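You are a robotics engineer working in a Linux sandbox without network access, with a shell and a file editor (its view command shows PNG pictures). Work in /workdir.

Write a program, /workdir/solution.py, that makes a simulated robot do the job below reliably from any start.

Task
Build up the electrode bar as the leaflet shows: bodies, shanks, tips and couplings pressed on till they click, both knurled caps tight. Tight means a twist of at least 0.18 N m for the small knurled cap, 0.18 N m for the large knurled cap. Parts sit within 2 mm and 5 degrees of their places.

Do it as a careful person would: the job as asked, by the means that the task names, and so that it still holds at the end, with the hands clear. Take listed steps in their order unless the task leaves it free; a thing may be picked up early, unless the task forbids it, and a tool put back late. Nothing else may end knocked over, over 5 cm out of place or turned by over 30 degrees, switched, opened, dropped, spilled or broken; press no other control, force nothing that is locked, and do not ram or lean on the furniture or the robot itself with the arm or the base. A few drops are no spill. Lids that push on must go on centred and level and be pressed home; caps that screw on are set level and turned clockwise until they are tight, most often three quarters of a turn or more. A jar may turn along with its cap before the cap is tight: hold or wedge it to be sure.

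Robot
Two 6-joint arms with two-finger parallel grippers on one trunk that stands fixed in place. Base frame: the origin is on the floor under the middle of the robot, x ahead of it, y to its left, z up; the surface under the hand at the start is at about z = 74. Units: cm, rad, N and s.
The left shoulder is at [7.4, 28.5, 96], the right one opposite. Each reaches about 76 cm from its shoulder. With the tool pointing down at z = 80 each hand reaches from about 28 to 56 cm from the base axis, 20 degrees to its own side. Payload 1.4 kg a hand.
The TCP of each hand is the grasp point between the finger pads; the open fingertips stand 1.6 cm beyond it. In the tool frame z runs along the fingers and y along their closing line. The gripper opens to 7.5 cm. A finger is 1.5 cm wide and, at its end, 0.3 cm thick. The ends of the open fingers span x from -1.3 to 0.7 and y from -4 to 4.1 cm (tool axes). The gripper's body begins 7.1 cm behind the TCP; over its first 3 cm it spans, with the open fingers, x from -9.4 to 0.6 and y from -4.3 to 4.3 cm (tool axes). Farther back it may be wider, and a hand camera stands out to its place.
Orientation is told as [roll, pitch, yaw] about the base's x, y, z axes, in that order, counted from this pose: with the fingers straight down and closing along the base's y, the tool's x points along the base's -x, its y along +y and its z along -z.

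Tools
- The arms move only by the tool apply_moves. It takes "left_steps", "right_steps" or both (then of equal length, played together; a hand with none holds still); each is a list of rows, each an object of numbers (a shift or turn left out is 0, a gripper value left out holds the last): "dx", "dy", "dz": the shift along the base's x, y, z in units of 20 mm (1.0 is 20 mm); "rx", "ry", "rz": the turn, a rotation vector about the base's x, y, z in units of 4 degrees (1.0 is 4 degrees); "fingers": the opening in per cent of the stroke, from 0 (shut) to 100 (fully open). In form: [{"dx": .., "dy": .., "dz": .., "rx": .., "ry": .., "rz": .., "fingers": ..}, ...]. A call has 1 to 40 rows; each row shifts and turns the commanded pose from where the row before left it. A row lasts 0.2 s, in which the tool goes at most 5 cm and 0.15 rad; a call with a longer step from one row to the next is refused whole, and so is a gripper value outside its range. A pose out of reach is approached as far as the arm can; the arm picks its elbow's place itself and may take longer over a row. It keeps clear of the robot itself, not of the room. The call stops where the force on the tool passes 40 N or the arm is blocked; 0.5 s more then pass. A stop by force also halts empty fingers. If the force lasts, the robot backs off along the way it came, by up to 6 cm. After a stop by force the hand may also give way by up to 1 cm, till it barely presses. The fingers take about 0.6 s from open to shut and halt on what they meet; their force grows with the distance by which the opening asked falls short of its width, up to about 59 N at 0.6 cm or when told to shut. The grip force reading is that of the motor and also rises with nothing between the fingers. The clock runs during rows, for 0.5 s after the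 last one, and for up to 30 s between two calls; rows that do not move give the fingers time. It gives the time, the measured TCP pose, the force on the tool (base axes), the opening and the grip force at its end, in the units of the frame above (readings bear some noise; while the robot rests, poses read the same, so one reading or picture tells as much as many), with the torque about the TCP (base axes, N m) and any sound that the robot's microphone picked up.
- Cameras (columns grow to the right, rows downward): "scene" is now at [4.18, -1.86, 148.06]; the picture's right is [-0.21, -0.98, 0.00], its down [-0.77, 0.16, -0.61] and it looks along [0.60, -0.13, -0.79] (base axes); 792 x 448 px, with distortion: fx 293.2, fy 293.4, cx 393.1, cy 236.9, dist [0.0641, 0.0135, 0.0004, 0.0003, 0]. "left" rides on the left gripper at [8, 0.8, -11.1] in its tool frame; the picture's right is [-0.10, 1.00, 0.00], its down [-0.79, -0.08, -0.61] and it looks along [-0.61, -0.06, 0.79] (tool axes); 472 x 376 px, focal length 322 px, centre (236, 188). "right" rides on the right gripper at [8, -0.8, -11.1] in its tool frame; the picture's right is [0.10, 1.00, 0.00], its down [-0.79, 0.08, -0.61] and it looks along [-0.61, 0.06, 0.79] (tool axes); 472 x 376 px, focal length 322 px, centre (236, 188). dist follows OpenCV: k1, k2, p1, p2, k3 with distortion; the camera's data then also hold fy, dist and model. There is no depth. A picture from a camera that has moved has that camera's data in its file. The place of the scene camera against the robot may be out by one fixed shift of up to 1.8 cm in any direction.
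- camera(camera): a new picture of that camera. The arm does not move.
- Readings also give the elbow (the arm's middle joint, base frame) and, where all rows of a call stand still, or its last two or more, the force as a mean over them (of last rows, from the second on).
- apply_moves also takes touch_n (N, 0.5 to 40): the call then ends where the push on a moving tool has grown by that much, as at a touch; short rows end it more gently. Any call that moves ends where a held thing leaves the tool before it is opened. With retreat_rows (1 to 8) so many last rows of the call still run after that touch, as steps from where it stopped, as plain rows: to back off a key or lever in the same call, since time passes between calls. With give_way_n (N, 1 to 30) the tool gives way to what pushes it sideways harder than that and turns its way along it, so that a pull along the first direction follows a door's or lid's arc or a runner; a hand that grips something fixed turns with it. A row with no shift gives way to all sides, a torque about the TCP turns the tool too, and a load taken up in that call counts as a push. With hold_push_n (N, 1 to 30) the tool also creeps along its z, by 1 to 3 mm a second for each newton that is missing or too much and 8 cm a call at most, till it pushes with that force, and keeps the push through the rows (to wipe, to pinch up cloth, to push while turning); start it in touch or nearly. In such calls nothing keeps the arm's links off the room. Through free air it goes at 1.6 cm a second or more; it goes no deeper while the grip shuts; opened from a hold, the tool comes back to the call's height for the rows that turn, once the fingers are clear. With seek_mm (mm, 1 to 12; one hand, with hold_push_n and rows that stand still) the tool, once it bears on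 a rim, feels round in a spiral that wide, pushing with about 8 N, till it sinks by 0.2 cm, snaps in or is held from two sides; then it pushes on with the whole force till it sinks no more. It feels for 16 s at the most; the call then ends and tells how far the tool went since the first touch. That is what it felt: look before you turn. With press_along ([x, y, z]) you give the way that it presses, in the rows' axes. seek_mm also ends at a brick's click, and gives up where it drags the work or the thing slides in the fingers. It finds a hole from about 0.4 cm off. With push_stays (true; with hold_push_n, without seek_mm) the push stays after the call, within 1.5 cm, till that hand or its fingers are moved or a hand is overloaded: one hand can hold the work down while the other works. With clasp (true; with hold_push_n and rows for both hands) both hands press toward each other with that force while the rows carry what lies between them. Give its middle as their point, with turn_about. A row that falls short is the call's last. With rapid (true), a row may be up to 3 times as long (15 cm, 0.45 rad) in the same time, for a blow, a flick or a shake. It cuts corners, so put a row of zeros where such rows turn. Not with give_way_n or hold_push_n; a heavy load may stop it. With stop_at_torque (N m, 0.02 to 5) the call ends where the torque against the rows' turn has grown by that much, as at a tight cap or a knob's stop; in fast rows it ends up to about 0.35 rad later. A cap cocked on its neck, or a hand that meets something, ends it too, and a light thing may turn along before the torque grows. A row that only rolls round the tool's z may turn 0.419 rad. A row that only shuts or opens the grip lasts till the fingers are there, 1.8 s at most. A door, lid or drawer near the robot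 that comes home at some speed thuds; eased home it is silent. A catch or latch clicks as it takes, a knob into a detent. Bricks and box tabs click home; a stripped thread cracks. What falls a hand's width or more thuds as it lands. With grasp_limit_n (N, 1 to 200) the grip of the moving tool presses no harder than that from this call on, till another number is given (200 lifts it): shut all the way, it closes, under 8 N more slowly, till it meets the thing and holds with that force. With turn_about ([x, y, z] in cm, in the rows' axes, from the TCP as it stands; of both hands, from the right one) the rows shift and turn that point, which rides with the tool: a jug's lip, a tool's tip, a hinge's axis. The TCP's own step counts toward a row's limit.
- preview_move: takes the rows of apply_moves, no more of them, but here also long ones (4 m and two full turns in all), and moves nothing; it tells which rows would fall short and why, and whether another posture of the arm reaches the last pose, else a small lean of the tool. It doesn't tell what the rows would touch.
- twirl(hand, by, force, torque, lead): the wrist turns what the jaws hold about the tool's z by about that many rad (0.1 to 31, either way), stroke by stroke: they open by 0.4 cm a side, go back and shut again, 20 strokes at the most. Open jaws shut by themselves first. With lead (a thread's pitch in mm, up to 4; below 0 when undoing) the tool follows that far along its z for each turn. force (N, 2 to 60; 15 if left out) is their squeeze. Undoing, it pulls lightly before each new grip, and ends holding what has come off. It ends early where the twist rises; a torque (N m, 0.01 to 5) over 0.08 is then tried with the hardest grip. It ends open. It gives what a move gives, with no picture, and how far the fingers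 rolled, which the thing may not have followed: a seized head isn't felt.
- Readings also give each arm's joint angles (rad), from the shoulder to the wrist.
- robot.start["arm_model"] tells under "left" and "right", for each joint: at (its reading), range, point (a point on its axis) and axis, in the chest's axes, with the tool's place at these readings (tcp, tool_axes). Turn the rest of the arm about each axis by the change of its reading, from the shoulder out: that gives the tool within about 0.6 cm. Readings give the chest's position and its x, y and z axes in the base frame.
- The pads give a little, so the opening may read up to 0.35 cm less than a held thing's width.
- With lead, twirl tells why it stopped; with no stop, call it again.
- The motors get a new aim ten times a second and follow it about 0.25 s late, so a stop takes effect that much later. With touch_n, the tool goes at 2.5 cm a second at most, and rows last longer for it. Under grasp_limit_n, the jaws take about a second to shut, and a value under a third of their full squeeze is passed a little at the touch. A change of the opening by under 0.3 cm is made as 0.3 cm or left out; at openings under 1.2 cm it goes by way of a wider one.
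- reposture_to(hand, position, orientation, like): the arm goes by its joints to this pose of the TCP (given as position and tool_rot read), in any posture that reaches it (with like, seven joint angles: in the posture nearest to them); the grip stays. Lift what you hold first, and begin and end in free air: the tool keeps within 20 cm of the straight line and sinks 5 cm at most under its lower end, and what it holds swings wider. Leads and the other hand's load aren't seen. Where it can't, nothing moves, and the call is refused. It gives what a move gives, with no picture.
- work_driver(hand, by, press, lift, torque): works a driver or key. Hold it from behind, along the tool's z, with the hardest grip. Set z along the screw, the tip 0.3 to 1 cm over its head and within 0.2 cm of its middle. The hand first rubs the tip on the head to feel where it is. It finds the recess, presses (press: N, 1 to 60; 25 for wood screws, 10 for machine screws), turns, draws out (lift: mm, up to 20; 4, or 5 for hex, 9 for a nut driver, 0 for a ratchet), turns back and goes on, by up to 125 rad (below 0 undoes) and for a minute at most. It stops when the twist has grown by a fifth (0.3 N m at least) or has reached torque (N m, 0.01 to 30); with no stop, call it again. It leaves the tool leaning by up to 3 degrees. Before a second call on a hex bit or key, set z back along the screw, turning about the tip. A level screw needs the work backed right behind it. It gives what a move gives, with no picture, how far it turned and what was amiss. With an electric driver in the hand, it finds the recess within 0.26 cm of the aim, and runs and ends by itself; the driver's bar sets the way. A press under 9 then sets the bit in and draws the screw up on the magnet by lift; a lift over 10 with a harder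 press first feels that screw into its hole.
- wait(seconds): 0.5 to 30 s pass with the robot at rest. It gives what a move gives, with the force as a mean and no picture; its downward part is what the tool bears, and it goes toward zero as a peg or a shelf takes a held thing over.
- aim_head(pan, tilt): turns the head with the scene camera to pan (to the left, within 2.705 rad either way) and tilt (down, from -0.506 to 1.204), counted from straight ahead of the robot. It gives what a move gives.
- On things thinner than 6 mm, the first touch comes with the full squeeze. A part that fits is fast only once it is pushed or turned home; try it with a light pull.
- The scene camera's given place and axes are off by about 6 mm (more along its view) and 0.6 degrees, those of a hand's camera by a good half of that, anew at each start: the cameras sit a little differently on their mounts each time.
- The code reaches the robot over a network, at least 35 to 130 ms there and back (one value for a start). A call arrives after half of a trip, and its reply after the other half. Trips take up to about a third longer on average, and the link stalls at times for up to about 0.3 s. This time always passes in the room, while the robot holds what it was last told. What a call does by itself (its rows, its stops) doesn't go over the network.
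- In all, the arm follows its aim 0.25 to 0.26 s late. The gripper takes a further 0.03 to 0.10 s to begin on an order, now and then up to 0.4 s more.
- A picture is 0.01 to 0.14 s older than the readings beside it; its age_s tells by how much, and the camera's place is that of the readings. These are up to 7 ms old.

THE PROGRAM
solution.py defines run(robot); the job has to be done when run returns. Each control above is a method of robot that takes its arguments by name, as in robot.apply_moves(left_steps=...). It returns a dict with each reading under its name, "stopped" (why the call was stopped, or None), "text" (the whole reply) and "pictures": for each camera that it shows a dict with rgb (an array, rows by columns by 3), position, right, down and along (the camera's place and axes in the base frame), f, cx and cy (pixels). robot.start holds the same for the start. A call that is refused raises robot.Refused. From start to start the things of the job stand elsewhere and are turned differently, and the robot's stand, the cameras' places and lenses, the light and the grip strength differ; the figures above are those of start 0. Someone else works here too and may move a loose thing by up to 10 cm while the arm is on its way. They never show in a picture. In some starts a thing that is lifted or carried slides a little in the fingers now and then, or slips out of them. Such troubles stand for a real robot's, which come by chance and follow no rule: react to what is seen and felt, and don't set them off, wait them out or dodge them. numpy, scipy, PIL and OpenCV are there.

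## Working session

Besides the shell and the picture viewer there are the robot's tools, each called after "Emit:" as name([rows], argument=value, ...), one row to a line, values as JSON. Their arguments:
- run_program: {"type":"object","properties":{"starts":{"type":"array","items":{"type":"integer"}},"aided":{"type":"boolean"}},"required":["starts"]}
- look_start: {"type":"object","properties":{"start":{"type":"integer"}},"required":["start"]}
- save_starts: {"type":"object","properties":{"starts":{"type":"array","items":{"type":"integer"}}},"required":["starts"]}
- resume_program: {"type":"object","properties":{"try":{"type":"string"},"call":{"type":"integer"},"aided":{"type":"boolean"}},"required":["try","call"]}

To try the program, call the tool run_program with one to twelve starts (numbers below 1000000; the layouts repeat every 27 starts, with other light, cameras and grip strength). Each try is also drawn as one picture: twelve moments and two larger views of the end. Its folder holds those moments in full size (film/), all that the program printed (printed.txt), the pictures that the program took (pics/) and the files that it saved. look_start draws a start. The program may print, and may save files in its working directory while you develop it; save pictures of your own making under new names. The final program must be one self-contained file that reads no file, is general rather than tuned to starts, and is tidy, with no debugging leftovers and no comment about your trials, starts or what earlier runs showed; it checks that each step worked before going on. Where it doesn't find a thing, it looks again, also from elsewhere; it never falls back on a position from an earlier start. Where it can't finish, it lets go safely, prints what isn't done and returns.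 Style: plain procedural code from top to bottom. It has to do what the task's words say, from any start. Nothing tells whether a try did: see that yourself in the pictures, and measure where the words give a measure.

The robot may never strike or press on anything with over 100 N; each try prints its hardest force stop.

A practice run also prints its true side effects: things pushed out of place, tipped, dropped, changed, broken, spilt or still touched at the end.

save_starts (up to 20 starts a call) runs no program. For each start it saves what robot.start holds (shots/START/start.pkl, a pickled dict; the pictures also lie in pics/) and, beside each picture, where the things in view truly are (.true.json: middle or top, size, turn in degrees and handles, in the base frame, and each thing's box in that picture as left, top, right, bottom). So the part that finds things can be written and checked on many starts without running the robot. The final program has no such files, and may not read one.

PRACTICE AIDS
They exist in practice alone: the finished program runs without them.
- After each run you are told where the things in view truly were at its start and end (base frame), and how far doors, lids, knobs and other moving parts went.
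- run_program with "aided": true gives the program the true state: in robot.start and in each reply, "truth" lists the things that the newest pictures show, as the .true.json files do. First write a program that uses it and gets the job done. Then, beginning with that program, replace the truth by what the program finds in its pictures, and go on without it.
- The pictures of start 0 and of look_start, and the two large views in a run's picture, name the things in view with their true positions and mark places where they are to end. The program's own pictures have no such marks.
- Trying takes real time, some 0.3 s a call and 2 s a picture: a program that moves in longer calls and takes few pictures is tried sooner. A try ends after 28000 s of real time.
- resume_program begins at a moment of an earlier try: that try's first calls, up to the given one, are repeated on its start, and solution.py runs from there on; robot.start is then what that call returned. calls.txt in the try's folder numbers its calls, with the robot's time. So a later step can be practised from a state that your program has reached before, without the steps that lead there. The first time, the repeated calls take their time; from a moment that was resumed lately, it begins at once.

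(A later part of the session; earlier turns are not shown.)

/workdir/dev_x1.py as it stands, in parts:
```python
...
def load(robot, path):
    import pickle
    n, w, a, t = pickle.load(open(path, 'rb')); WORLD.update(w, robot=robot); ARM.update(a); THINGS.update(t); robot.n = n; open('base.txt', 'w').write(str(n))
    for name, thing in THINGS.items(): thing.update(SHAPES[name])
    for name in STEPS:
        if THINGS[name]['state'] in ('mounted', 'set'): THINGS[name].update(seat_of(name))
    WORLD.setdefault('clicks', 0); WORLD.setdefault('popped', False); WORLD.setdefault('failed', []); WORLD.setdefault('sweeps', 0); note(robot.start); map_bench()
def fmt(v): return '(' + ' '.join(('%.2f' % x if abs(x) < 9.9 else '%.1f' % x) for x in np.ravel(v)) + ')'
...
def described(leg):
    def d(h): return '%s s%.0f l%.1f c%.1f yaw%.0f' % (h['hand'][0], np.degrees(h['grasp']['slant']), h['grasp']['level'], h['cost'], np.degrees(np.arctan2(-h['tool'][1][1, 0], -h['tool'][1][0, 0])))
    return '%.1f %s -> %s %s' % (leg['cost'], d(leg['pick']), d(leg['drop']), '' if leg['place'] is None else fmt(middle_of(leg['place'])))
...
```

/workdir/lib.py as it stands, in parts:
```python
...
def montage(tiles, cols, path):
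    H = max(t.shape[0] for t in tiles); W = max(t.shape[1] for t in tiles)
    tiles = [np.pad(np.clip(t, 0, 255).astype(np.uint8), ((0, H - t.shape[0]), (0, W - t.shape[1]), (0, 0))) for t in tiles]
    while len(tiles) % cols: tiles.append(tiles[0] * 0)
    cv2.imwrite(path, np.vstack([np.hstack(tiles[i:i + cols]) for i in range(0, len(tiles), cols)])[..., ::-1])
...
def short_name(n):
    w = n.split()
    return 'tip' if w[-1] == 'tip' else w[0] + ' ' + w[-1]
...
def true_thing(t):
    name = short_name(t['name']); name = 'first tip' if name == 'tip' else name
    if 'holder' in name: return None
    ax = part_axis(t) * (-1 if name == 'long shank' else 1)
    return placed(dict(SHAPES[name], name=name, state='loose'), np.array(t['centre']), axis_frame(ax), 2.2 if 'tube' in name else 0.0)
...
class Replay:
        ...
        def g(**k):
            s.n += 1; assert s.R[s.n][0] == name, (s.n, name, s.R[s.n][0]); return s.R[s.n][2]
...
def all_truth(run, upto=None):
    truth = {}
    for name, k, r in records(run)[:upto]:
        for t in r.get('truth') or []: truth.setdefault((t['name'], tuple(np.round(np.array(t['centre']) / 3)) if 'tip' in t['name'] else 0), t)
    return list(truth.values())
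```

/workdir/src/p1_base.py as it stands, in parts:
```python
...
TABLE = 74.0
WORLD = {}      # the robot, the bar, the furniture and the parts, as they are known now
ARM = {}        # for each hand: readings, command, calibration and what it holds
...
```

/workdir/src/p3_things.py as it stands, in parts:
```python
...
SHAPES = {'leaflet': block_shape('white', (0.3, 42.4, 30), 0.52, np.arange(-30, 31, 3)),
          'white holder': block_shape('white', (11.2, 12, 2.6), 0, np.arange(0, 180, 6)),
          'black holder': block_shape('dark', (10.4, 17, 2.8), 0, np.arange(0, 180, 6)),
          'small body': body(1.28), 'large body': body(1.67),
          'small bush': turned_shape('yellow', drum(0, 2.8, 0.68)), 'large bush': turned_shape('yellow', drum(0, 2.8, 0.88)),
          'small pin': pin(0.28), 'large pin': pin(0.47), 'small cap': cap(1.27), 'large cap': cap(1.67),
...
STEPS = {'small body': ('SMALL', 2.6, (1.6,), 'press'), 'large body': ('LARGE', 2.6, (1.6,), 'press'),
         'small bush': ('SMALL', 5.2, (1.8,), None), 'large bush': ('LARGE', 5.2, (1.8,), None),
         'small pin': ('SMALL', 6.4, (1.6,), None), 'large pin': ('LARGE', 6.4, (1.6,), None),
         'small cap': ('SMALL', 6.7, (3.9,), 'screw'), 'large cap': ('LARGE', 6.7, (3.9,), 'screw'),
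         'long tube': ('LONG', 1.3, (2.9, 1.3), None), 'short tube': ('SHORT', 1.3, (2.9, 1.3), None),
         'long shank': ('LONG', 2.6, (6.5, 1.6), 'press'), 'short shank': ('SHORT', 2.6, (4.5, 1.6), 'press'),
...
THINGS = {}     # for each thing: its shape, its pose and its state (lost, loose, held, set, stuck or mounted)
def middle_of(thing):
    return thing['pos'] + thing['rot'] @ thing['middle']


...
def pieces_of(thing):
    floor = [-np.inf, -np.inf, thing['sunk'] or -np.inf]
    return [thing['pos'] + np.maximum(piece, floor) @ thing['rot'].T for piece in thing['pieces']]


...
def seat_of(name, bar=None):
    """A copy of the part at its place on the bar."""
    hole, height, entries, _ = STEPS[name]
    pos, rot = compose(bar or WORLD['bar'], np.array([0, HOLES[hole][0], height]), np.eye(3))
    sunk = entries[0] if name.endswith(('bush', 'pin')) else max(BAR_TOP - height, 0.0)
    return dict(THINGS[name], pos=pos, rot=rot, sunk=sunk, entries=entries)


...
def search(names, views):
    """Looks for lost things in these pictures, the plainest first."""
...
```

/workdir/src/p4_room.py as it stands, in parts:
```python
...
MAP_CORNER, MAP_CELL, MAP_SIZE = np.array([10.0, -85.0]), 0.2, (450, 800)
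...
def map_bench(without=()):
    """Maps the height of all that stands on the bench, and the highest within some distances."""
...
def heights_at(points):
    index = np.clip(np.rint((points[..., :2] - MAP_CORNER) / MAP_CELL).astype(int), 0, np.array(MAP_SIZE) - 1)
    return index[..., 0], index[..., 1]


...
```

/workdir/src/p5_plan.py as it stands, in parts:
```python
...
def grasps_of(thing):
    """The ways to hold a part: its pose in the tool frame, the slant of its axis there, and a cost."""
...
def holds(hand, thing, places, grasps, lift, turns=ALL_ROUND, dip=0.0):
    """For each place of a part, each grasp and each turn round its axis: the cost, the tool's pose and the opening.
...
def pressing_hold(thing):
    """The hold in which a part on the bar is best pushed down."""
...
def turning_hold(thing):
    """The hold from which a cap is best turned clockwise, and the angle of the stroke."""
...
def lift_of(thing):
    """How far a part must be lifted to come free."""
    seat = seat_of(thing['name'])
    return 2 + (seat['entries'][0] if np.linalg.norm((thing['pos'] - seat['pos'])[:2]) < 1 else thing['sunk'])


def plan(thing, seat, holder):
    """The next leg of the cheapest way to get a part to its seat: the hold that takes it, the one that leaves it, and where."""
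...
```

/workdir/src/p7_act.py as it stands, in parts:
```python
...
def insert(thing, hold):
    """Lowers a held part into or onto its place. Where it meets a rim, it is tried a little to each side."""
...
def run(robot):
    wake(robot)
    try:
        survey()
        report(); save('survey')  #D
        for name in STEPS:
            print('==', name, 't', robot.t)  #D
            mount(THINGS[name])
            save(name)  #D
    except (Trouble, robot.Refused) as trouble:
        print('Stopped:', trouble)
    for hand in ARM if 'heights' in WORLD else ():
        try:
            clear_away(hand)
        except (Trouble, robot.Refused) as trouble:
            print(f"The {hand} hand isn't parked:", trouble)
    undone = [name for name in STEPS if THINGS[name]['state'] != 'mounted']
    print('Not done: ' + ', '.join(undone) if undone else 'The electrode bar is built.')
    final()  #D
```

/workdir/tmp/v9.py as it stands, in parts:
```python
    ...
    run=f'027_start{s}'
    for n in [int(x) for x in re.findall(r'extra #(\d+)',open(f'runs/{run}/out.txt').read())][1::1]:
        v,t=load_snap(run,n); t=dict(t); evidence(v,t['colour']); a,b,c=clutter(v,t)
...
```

```bash
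cd /workdir; cat > tr.py <<'E'
# tr.py run starts...: troubles only
import sys,re,glob,os
run=sys.argv[1]
for d in sorted(glob.glob(f'/workdir/runs/{run}_start*'),key=lambda d:int(d.split('start')[1])):
    if len(sys.argv)>2 and d.split('start')[1] not in sys.argv[2:]: continue
    L=open(d+'/out.txt').read().split('\n'); part=''; out=[]; pecks={}
    for l in L:
        if l.startswith('=='): part=' '.join(l.split()[1:3])
        if l.startswith('  peck'): pecks[part]=pecks.get(part,0)+1
        if re.search(r'TROUBLE|Stopped|Error|parked|Not done|is built|thud|pop|crack|review lost',l):
            s=re.sub(r"apply_moves \{.*?\} |TROUBLE |the ",'',l.strip())[:95]
            if s.startswith('Not done'): s=s[:28]
            k=re.sub(r'[\d.#]+','',s)
            if out and out[-1][0]==k: out[-1][2]+=1
            else: out.append([k,s,1])
    print(os.path.basename(d),L[-2][:30],'pecks',' '.join(str(n) for n in pecks.values()))
    for k,s,n in out: print('    ',s,'x%d'%n if n>1 else '')
E
python3 tr.py 028
```

```text
028_start0 real 133 cpu 17 pecks 
     review lost small pin T[0.09 -0.22 -0.02 t0/0] #65 
     there is no way to bring small body to its place 65 x9
     Stopped: there is no way to bring small body to its place 
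     Not done: small body, large  
028_start2 real 1090 cpu 41 pecks 1 2 11 1 1 2 1 1 2 2
     small body isn't between fingers 72 
     review lost small body T[-4.61 -3.31 -0.22 t90/90] #75 
     review lost small pin T[0.17 -0.04 -0.01 t0/0] #159 
     there is no way to bring long shank to its place 678 x9
     Stopped: there is no way to bring long shank to its place 
     Not done: long shank, short  
028_start4 real 440 cpu 32 pecks 1 2 3 1
     review lost small pin T[0.09 -0.37 -0.02 t0/0] #130 
     review lost large pin T[-0.22 -0.22 -0.04 t0/0] #194 
     fingers didn't close on small pin 267 x2
     review lost small pin T[-3.11 1.25 1.48 t0/101] #282 
     there is no way to bring small pin to its place 291 x7
     Stopped: there is no way to bring small pin to its place 
     Not done: small pin, large p 
028_start6 real 1182 cpu 47 pecks 11 2 1 1 1 1 1 2
     review lost small pin T[0.28 0.01 -0.11 t0/0] #192 
     small pin isn't between fingers 318 x2
     fingers didn't close on large cap 593 x4
     large cap is nowhere to be seen 710 x5
     Stopped: large cap is nowhere to be seen 
     Not done: large cap, long tu 
028_start7 real 750 cpu 34 pecks 6 2 1 22 1
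     there is no way to bring large pin to its place 522 x9
     Stopped: there is no way to bring large pin to its place 
     Not done: large pin, small c 
028_start11 real 1832 cpu 68 pecks 2 12 1 5 1 1 1 1 4 2 4 4 10 2 50
     second tip isn't between fingers 942 
     review lost second tip T[3.55 7.03 0.04 t0/0] #946 
     blue coupling doesn't go in 1155 x2
     there is no way to bring blue coupling to its place 1328 x7
     Stopped: there is no way to bring blue coupling to its place 
     Not done: blue coupling, red 
028_start12 real 692 cpu 43 pecks 2 4 5 1 1 1
     large pin isn't down in its place 374 
     review lost large pin T[-12.95 30.27 -7.68 t90/0] #428 
     review lost large pin T[16.14 35.55 -7.68 t90/0] #431 
     there is no way to bring large pin to its place 458 x8
     Stopped: there is no way to bring large pin to its place 
     Not done: large pin, small c 
028_start14 real 280 cpu 25 pecks 4
     review lost large pin T[-0.39 -0.18 -0.02 t0/0] #71 
     there is no way to bring large body to its place 152 x9
     Stopped: there is no way to bring large body to its place 
     Not done: large body, small  
```

```bash
cd /workdir && cat >> lib.py <<'E'
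def load_state(run, tag):
    n, w, a, t = pickle.load(open(f'/workdir/runs/{run}/state_{tag.replace(" ", "_")}.pkl', 'rb'))
    WORLD.clear(); ARM.clear(); THINGS.clear(); WORLD.update(w, robot=_R); ARM.update(a); THINGS.update(t)
    for name, x in THINGS.items(): x.update(SHAPES[name])
    map_bench(); return n
def plan_view(thing, half=12, k=2, size=300):
    H = WORLD['heights'][..., 0]; m = middle_of(thing); i, j = heights_at(m)
    im = cv2.applyColorMap((np.clip((H - TABLE) / 8, 0, 1) * 255 * (H > 0)).astype(np.uint8), cv2.COLORMAP_VIRIDIS)[..., ::-1].copy()
    for piece in pieces_of(thing): cv2.polylines(im, [cv2.convexHull(np.stack(heights_at(piece)[::-1], -1).astype(np.int32))], True, (255, 0, 0))
    r = int(half / MAP_CELL); im = np.pad(im, ((r, r), (r, r), (0, 0)))[i:i + 2 * r, j:j + 2 * r][::-1, ::-1]
    return cv2.resize(np.ascontiguousarray(im), (size, size), interpolation=cv2.INTER_NEAREST)
E
cat > tmp/v10.py <<'E'
import sys; sys.path.insert(0,'/workdir')
from lib import *
tiles=[]
for s,n in ((0,'small body'),(2,'long shank'),(7,'large pin'),(14,'large body'),(4,'small pin'),(11,'blue coupling')):
    load_state(f'028_start{s}','end'); WORLD['failed']=[]; t=THINGS[n]; map_bench([n]); seat=seat_of(n)
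    G=grasps_of(t)
    picks=[holds(h,t,[(t['pos'],t['rot'])],G,lift_of(t)) for h in ARM]; fin=[holds(h,t,[(seat['pos'],seat['rot'])],G,seat['entries'][0]+1.5,dip=.4) for h in ARM]
    def S(tb): return sorted({int(round(np.degrees(g['slant']))) for g,c in zip(G,tb['cost'][0].min(1)) if np.isfinite(c)})
    print(s,n,t['state'],fmt(middle_of(t)),fmt(t['rot'][:,2]),'picks',[S(p) for p in picks],'finals',[S(p) for p in fin])
    tiles.append(plan_view(t))
montage(tiles,3,'tmp/a.png')
E
python3 tmp/v10.py
```

```text
0 small body loose (48.9 -31.8 75.3) (0.97 -0.25 0.00) picks [[], []] finals [[-55, -48, -40, -25, 30, 40, 48, 55], [-55, -48, -40, -25, -12, 0, 10, 20, 30, 40, 48, 55]]
2 long shank loose (56.9 -3.89 74.9) (0.87 0.49 -0.00) picks [[], []] finals [[-55, -48, -40, -25, -12, 20, 30, 40, 48, 55], [-55, -48, -40, -25, -12, 0, 20, 30, 40, 48, 55]]
7 large pin loose (65.1 7.61 76.1) (-0.00 -0.00 1.00) picks [[], []] finals [[-55, -48, -40, -25, 30, 40, 48, 55], [-55, -48, -40, -25, -12, 30, 40, 48, 55]]
14 large body loose (65.2 -12.7 75.7) (0.94 0.35 0.00) picks [[], []] finals [[40, 48, 55], [-48, -40, -25, -12, 0, 10, 20, 30, 40, 48, 55]]
4 small pin loose (72.7 -24.8 74.6) (0.74 -0.67 -0.03) picks [[], []] finals [[-55, -48, -40, -25, -12, 0, 10, 20, 30, 40, 48, 55], [-55, -48, -40, -25, -12, 20, 30, 40, 48, 55]]
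11 blue coupling held (50.4 1.26 91.7) (0.01 0.02 1.00) picks [[-55, -48, -40, -25, -12, 20, 30, 40, 48, 55], [-55, -48, -40, -25, 30, 40, 48, 55]] finals [[-55, -48, -40, -25, -12, 0, 10, 20, 30, 40, 48, 55], [-55, -48, -40, -25, -12, 0, 10, 20, 30, 40, 48, 55]]
```

View /workdir/tmp/a.png

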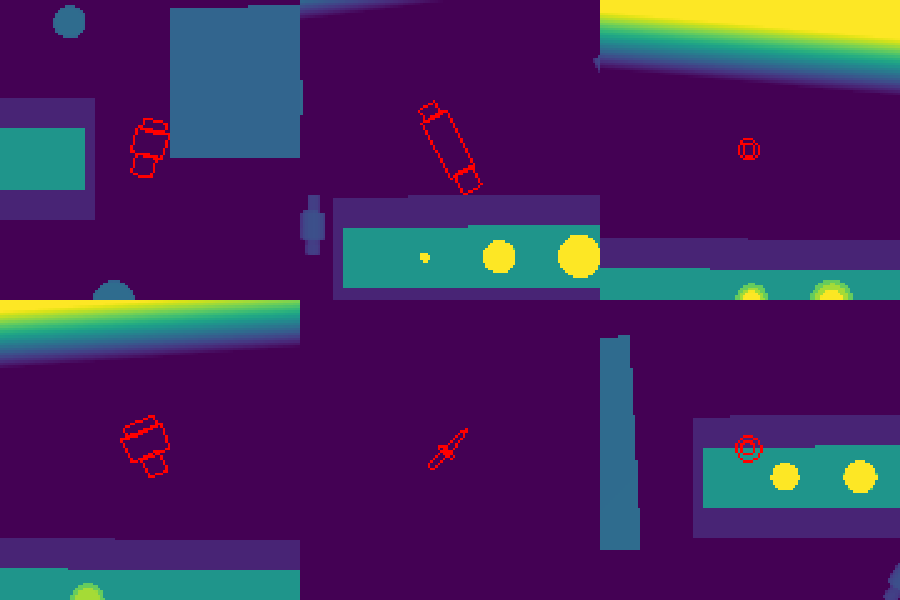

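```bash
cd /workdir && cat > tmp/bench3.py <<'E'
import sys; sys.path.insert(0,'/workdir')
from lib import *
import time
def S(tb,G): return sorted({int(round(np.degrees(g['slant']))) for g,c in zip(G,tb['cost'][0].min(1)) if np.isfinite(c)})
for run in sys.argv[1:]:
    load_state(run,'survey'); WORLD['failed']=[]; out=[]
    truth=all_truth(run,60+20)
    for n in STEPS:
        t=THINGS[n]; t.setdefault('upset',False)
        c=[u for u in truth if short_name(u['name'])==short_name(n)]
        ok=t['state']!='lost' and c and min(np.linalg.norm(middle_of(t)-u['centre']) for u in c)<2
        if not ok and c and 'tip' not in n: t.update(true_thing(c[0]),name=n)
    for n in STEPS:
        t=THINGS[n]
        if t['state']!='lost':
            leg=plan(t,seat_of(n),None)
            if leg['cost']>9: out.append(f"{n} {fmt(middle_of(t))} {described(leg) if np.isfinite(leg['cost']) else 'INF'}")
        t.update(seat_of(n),state='mounted')
        if STEPS[n][3]=='press' and pressing_hold(t)['cost']>8: out.append(f"{n} press {pressing_hold(t)['cost']:.1f}")
        if STEPS[n][3]=='screw' and turning_hold(t)[0]['cost']>6: out.append(f"{n} turn {turning_hold(t)[0]['cost']:.1f}")
    print(run,'bar',fmt(WORLD['bar'][0][:2])); [print('    ',o) for o in out]
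E
(python3 tmp/bench3.py 028_start{0,2,4,6,7,11} 025_start1 > tmp/o1 & python3 tmp/bench3.py 028_start{12,14} 027_start{8,9,10} 025_start{3,5} > tmp/o2; wait; cat tmp/o1 tmp/o2)
```

```text
028_start0 bar (48.0 -10.9)
     small body (48.9 -31.7 75.3) INF
     long shank (52.4 -0.14 75.8) INF
     red coupling (57.6 -17.2 75.0) INF
028_start2 bar (48.2 -11.0)
     long shank (56.8 -3.92 74.8) INF
     red coupling (50.7 7.05 75.0) INF
028_start4 bar (48.1 -1.07)
     red coupling (52.4 8.19 75.6) 10.5 l s68 l2.8 c4.4 yaw51 -> l s68 l2.8 c1.2 yaw-150 (36.0 12.0 75.0)
028_start6 bar (48.1 -11.1)
     red coupling (56.9 -6.54 75.0) INF
028_start7 bar (53.1 4.16)
     large pin (64.9 7.57 76.1) INF
     short shank (74.6 36.1 75.1) INF
028_start11 bar (48.2 -10.9)
     short shank (58.3 3.45 75.1) 9.6 l s-90 l4.0 c3.8 yaw-126 -> l s-90 l4.0 c1.2 yaw-30 (36.0 -3.00 75.1)
025_start1 bar (48.2 -11.3)
     small body (64.6 -40.9 75.3) 9.2 r s-90 l2.8 c2.8 yaw-109 -> r s-90 l2.8 c0.8 yaw-30 (39.0 -15.0 75.3)
028_start12 bar (47.9 -5.89)
     short shank (65.8 26.3 75.1) 10.9 l s-68 l2.7 c4.8 yaw-96 -> l s-68 l2.7 c1.7 yaw-0 (39.0 15.0 75.1)
028_start14 bar (53.1 -11.1)
     large body (65.2 -12.7 75.7) INF
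     red coupling (61.5 5.08 75.0) INF
027_start8 bar (53.1 -5.97)
     first tip (74.7 24.4 75.1) INF
     red coupling (65.6 -8.56 75.0) INF
027_start9 bar (52.9 4.16)
     large bush (75.8 -18.5 75.4) INF
     short shank (67.8 2.04 75.1) INF
     red coupling (61.8 7.08 75.0) INF
027_start10 bar (48.1 -0.95)
     red coupling (62.0 7.54 75.0) INF
025_start3 bar (48.4 -11.3)
     red coupling (56.4 -16.8 75.0) 11.4 r s112 l2.0 c4.7 yaw23 -> r s112 l2.0 c2.0 yaw-120 (42.0 -45.0 75.0)
025_start5 bar (48.1 9.03)
     long shank (61.0 4.74 75.1) INF
     blue coupling (55.5 9.06 75.0) INF
```

```bash
cd /workdir && ls && wc -l src/* && cat build.sh && cat src/p1_base.py
```

```text
__pycache__
barfit.py
build.sh
dev.py
dev_m.py
dev_survey.py
dev_x1.py
dig.py
ed.py
harness.py
kfit.py
kin.py
lib.py
mont.py
moved.py
pics
runs
shots
solution.py
src
start0
tmp
tr.py
vis.py
  239 src/p1_base.py
  390 src/p2_cam.py
  385 src/p3_things.py
  201 src/p4_room.py
  171 src/p5_plan.py
  185 src/p6_look.py
  411 src/p7_act.py
 1982 total
#!/bin/bash
# build.sh [devfiles]: with devfiles, the dev harness is appended; without, the lines marked #D are left out
cd /workdir
if [ -n "$1" ]; then cat src/p*.py | sed 's/^def run(robot)/def main(robot)/' > solution.py; cat "$@" harness.py >> solution.py; else cat src/p*.py | grep -v '  #D$' > solution.py; fi
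python3 -c "import ast;ast.parse(open('solution.py').read())" && wc -l solution.py; python3 -m pyflakes solution.py 2>/dev/null | head
"""Builds up the electrode bar: bodies, bushes, pins, caps, tubes, shanks, tips and couplings.

Lengths are in cm and angles in rad. A pose is a pair (position, rotation matrix) in the base frame.
"""
from itertools import product

import cv2
import numpy as np
from scipy.spatial import ConvexHull
from scipy.spatial.transform import Rotation

# ---------------------------------------------------------------------------------------------- the robot

SIDE = {'left': 1.0, 'right': -1.0}
OTHER = {'left': 'right', 'right': 'left'}
UP = np.array([0.0, 0.0, 1.0])
TOOL_DOWN = np.diag([-1.0, 1.0, -1.0])
JOINT_LOW = np.array([-2.583, -1.535, 0.035, -1.535, 0.035, -2.059])
JOINT_HIGH = np.array([3.019, 2.059, 3.054, 1.535, 3.106, 2.059])
JOINT_PLAY = np.radians([0.13, 0.0, 0.0, 0.0, 0.06, 0.04])
JOINT_LAG = np.radians([0.14, 0.42, 0.25, 0.15, 0.28, 0.22])
JOINT_STIFFNESS = np.array([80.0, 80.0, 80.0, 10.0, 10.0, 10.0])
UPPER_ARM, FOREARM, WRIST, FOREARM_BEND = 26.4, 25.22, 7.38, 0.2402
WRIST_TO_TCP = np.array([4.35, 0.0, 16.67])
STROKE = 7.5
TABLE = 74.0

WORLD = {}      # the robot, the bar, the furniture and the parts, as they are known now
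ARM = {}        # for each hand: readings, command, calibration and what it holds


class Trouble(Exception):
    """A step didn't work; the caller may try it again."""


def unit(v):
    return v / np.maximum(np.linalg.norm(v, axis=-1, keepdims=True), 1e-9)


def turn(v):
    return Rotation.from_rotvec(v).as_matrix()


def turn_vector(m):
    return Rotation.from_matrix(m).as_rotvec()


def about(axis, angle):
    """Rotation matrices about a coordinate axis, for one angle or an array of them."""
    angle = np.asarray(angle, float)
    i, j = (axis + 1) % 3, (axis + 2) % 3
    m = np.zeros(angle.shape + (3, 3))
    m[..., axis, axis] = 1
    m[..., i, i] = m[..., j, j] = np.cos(angle)
    m[..., j, i] = np.sin(angle)
    m[..., i, j] = -np.sin(angle)
    return m


def nearest_rotation(m):
    u, _, v = np.linalg.svd(m)
    return u @ v


def axis_frame(axis):
    """A rotation whose z is the given axis."""
    x = unit(np.cross(UP if abs(axis[2]) < 0.9 else [0, 1.0, 0], axis))
    return np.array([x, np.cross(axis, x), axis]).T


def angle_between(a, b):
    return np.arccos(np.clip(np.dot(a, b), -1, 1))


def tool_rotation(yaw, lean=0.0, roll=0.0):
    """Fingers down, turned by yaw, leaning away from the camera's side, then sideways."""
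    return about(2, yaw) @ about(1, -np.asarray(lean)) @ about(0, roll) @ TOOL_DOWN


def chain(hand, q):
    """The tool's pose, and a point and the axis of each joint."""
    s = SIDE[hand]
    plane = about(2, -s * q[0])
    base = np.array([6, 30 * s, 96.0])
    shoulder = base + 2 * plane[:, 0]
    elbow = shoulder + UPPER_ARM * (plane @ about(1, q[1]))[:, 2]
    wrist = elbow + FOREARM * (plane @ about(1, q[1] + q[2] - FOREARM_BEND))[:, 2]
    link = plane @ about(1, q[1] + q[2] + q[3])
    centre = wrist + WRIST * link[:, 2]
    rot = link @ about(0, -s * (q[4] - np.pi / 2)) @ about(2, -s * q[5])
    points = np.array([base, shoulder, elbow, wrist, centre, centre])
    axes = np.array([-s * UP, plane[:, 1], plane[:, 1], plane[:, 1], -s * link[:, 0], -s * rot[:, 2]])
    return centre + rot @ WRIST_TO_TCP, rot, points, axes


def forward(hand, q):
    return chain(hand, q)[:2]


def inverse(hand, pos, rot):
    """Joint angles for one pose or an array of poses. Out of reach, the elbow is straight."""
    s = SIDE[hand]
    d = pos - rot @ WRIST_TO_TCP - [6, 30 * s, 96.0]
    swing = np.arctan2(d[..., 1], d[..., 0])
    m = about(2, -swing) @ rot
    pitch = np.arctan2(m[..., 0, 2], m[..., 2, 2]) % (2 * np.pi)
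    side = -np.arcsin(np.clip(m[..., 1, 2], -1, 1))
    m = about(0, -side) @ about(1, -pitch) @ m
    roll = np.arctan2(m[..., 1, 0], m[..., 0, 0])
    x = np.hypot(d[..., 0], d[..., 1]) - 2 - WRIST * np.sin(pitch)
    z = d[..., 2] - WRIST * np.cos(pitch)
    span = np.hypot(x, z)
    bend = np.arccos(np.clip((span ** 2 - UPPER_ARM ** 2 - FOREARM ** 2) / (2 * UPPER_ARM * FOREARM), -1, 1))
    lift = np.arctan2(x, z) - np.arctan2(FOREARM * np.sin(bend), UPPER_ARM + FOREARM * np.cos(bend))
    elbow = bend + FOREARM_BEND
    return np.stack(np.broadcast_arrays(-s * swing, lift, elbow, pitch - lift - elbow, np.pi / 2 - s * side, -s * roll), -1)


def true_chain(hand, q):
    """The chain as it truly stands at these readings."""
    pos, rot, points, axes = chain(hand, q + ARM[hand]['offset'])
    return pos + ARM[hand]['shift'], rot, points + ARM[hand]['shift'], axes


def readings_for(hand, pos, rot):
    """The joint readings at which the tool is truly at this pose."""
    return inverse(hand, pos - ARM[hand]['shift'], rot) - ARM[hand]['offset']


def ease(hand, pos, rot):
    """How well the arm reaches a pose: below 0 not at all, from 1 on with room to spare."""
    q = readings_for(hand, pos, rot)
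    room = np.minimum(q - JOINT_LOW, JOINT_HIGH - q)
    room[..., 4] -= 0.25
    room[..., 2] = np.minimum(q[..., 2] - FOREARM_BEND - 0.2, 2.85 - q[..., 2]) / 2
    eye = pos + rot @ ARM[hand]['mount'][0]
    from_trunk = np.hypot(eye[..., 0] - 6, np.maximum(np.abs(eye[..., 1]) - 30, 0)) - 10.5
    return np.minimum((room.min(-1) - 0.05) / 0.2, from_trunk / 2)


# ---------------------------------------------------------------------------------------------- moving

def note(reply):
    """Keeps the readings of a reply, and counts the fits that click home or pop loose."""
    heard = str(reply.get('heard'))
    WORLD['clicks'] += heard.count('snap') - heard.count('pop')
    WORLD['popped'] |= 'pop' in heard
    for hand, arm in ARM.items():
        if hand + '_position' not in reply:
            continue
        rot = Rotation.from_euler('xyz', reply[hand + '_tool_rot']).as_matrix() @ TOOL_DOWN
        arm['read'] = (np.array(reply[hand + '_position'], float), rot)
        q = inverse(hand, *arm['read'])
        arm['slack'] = np.clip(arm['slack'] - (q - arm.get('q', q)), -JOINT_PLAY, JOINT_PLAY)
        arm['q'] = q
        arm['gap'] = reply[hand + '_finger_gap']
        arm['force'] = np.array(reply[hand + '_force'], float)
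    return reply


def pose(hand):
    """Where the tool truly is."""
    arm = ARM[hand]
    return true_chain(hand, arm['q'] + arm['slack'])[:2]


def command_for(hand, q):
    """The command under which the soft joints come to these readings, with the weight that the hand bears."""
    pos, rot, points, axes = true_chain(hand, q)
    levers = np.cross(axes, pos + rot @ ARM[hand]['bearing'] - points)[:, 2] / 100
    return forward(hand, q + levers * ARM[hand]['weight'] / JOINT_STIFFNESS)


def straight(start, end, step):
    """The poses along a straight line."""
    spin = turn_vector(end[1] @ start[1].T)
    count = int(max(np.linalg.norm(end[0] - start[0]) / step, np.linalg.norm(spin) / 0.145)) + 1
    return [(start[0] + t * (end[0] - start[0]), turn(t * spin) @ start[1]) for t in np.arange(1, count + 1) / count]


def jointwise(hand, q0, q1):
    """The commands along an even movement of the joints."""
    fine = [forward(hand, q0 + t * (q1 - q0)) for t in np.linspace(0, 1, 9)]
    longest = max(max(np.linalg.norm(a[0] - b[0]) / 4.2, np.linalg.norm(turn_vector(a[1] @ b[1].T)) / 0.135)
                  for a, b in zip(fine, fine[1:]))
    count = int(8 * longest) + 1
    return [command_for(hand, q0 + t * (q1 - q0)) for t in np.arange(1, count + 1) / count]


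def play(hand, path, gap=None, **options):
    """Leads a hand's command along a path. After a stop the command is where the hand is."""
    arm, rows = ARM[hand], []
    for station in path:
        for pos, rot in straight(arm['command'], station, 4.8):
            step = np.r_[(pos - arm['command'][0]) / 2, np.degrees(turn_vector(rot @ arm['command'][1].T)) / 4]
            rows.append(dict(zip(('dx', 'dy', 'dz', 'rx', 'ry', 'rz'), step.tolist())))
            if gap is not None:
                rows[-1]['fingers'] = float(np.clip(100 * gap / STROKE, 0, 100))
            arm['command'] = (pos, rot)
    for first in range(0, len(rows), 40):
        reply = note(WORLD['robot'].apply_moves(**{hand + '_steps': rows[first:first + 40]}, **options))
        if reply['stopped'] or 'out of reach' in reply['text']:
            arm['command'] = arm['read']
            break
    return reply


def must(reply):
    if reply['stopped']:
        raise Trouble(reply['stopped'])


def follow(hand, poses, gap=None, pause=0, **options):
    """Leads the tool through poses nearby, pushing each joint by as much as its friction makes it lag."""
    arm = ARM[hand]
    angles = np.array([readings_for(hand, *station) for station in poses])
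    way = angles[-1] - arm['q'] - arm['slack']
    extra = arm['trim'] + (JOINT_LAG + JOINT_PLAY) * np.clip(2 * way / JOINT_LAG, -1, 1)
    path = [command_for(hand, q + extra) for q in angles]
    return play(hand, path + path[-1:] * pause, gap, **options)


def move(hand, pos, rot, gap=None, step=2.0, pause=0, **options):
    return follow(hand, straight(pose(hand), (pos, rot), step), gap, pause, **options)


def reach(hand, pos, rot, tolerance, point=np.zeros(3), step=2.0):
    """Moves to a pose nearby, and corrects till a point of the tool is there. Its height matters least."""
    arm = ARM[hand]
    for _ in range(5):
        must(move(hand, pos, rot, step=step, pause=1))
        now = pose(hand)
        if np.linalg.norm((now[0] - pos + (now[1] - rot) @ point) * [1, 1, 0.4]) < tolerance:
            break
        arm['trim'] = np.clip(arm['trim'] + 0.5 * (readings_for(hand, pos, rot) - arm['q'] - arm['slack']), -0.02, 0.02)


def stay(hand, rows=2, gap=None, **options):
    return play(hand, [ARM[hand]['command']] * rows, gap, **options)
```

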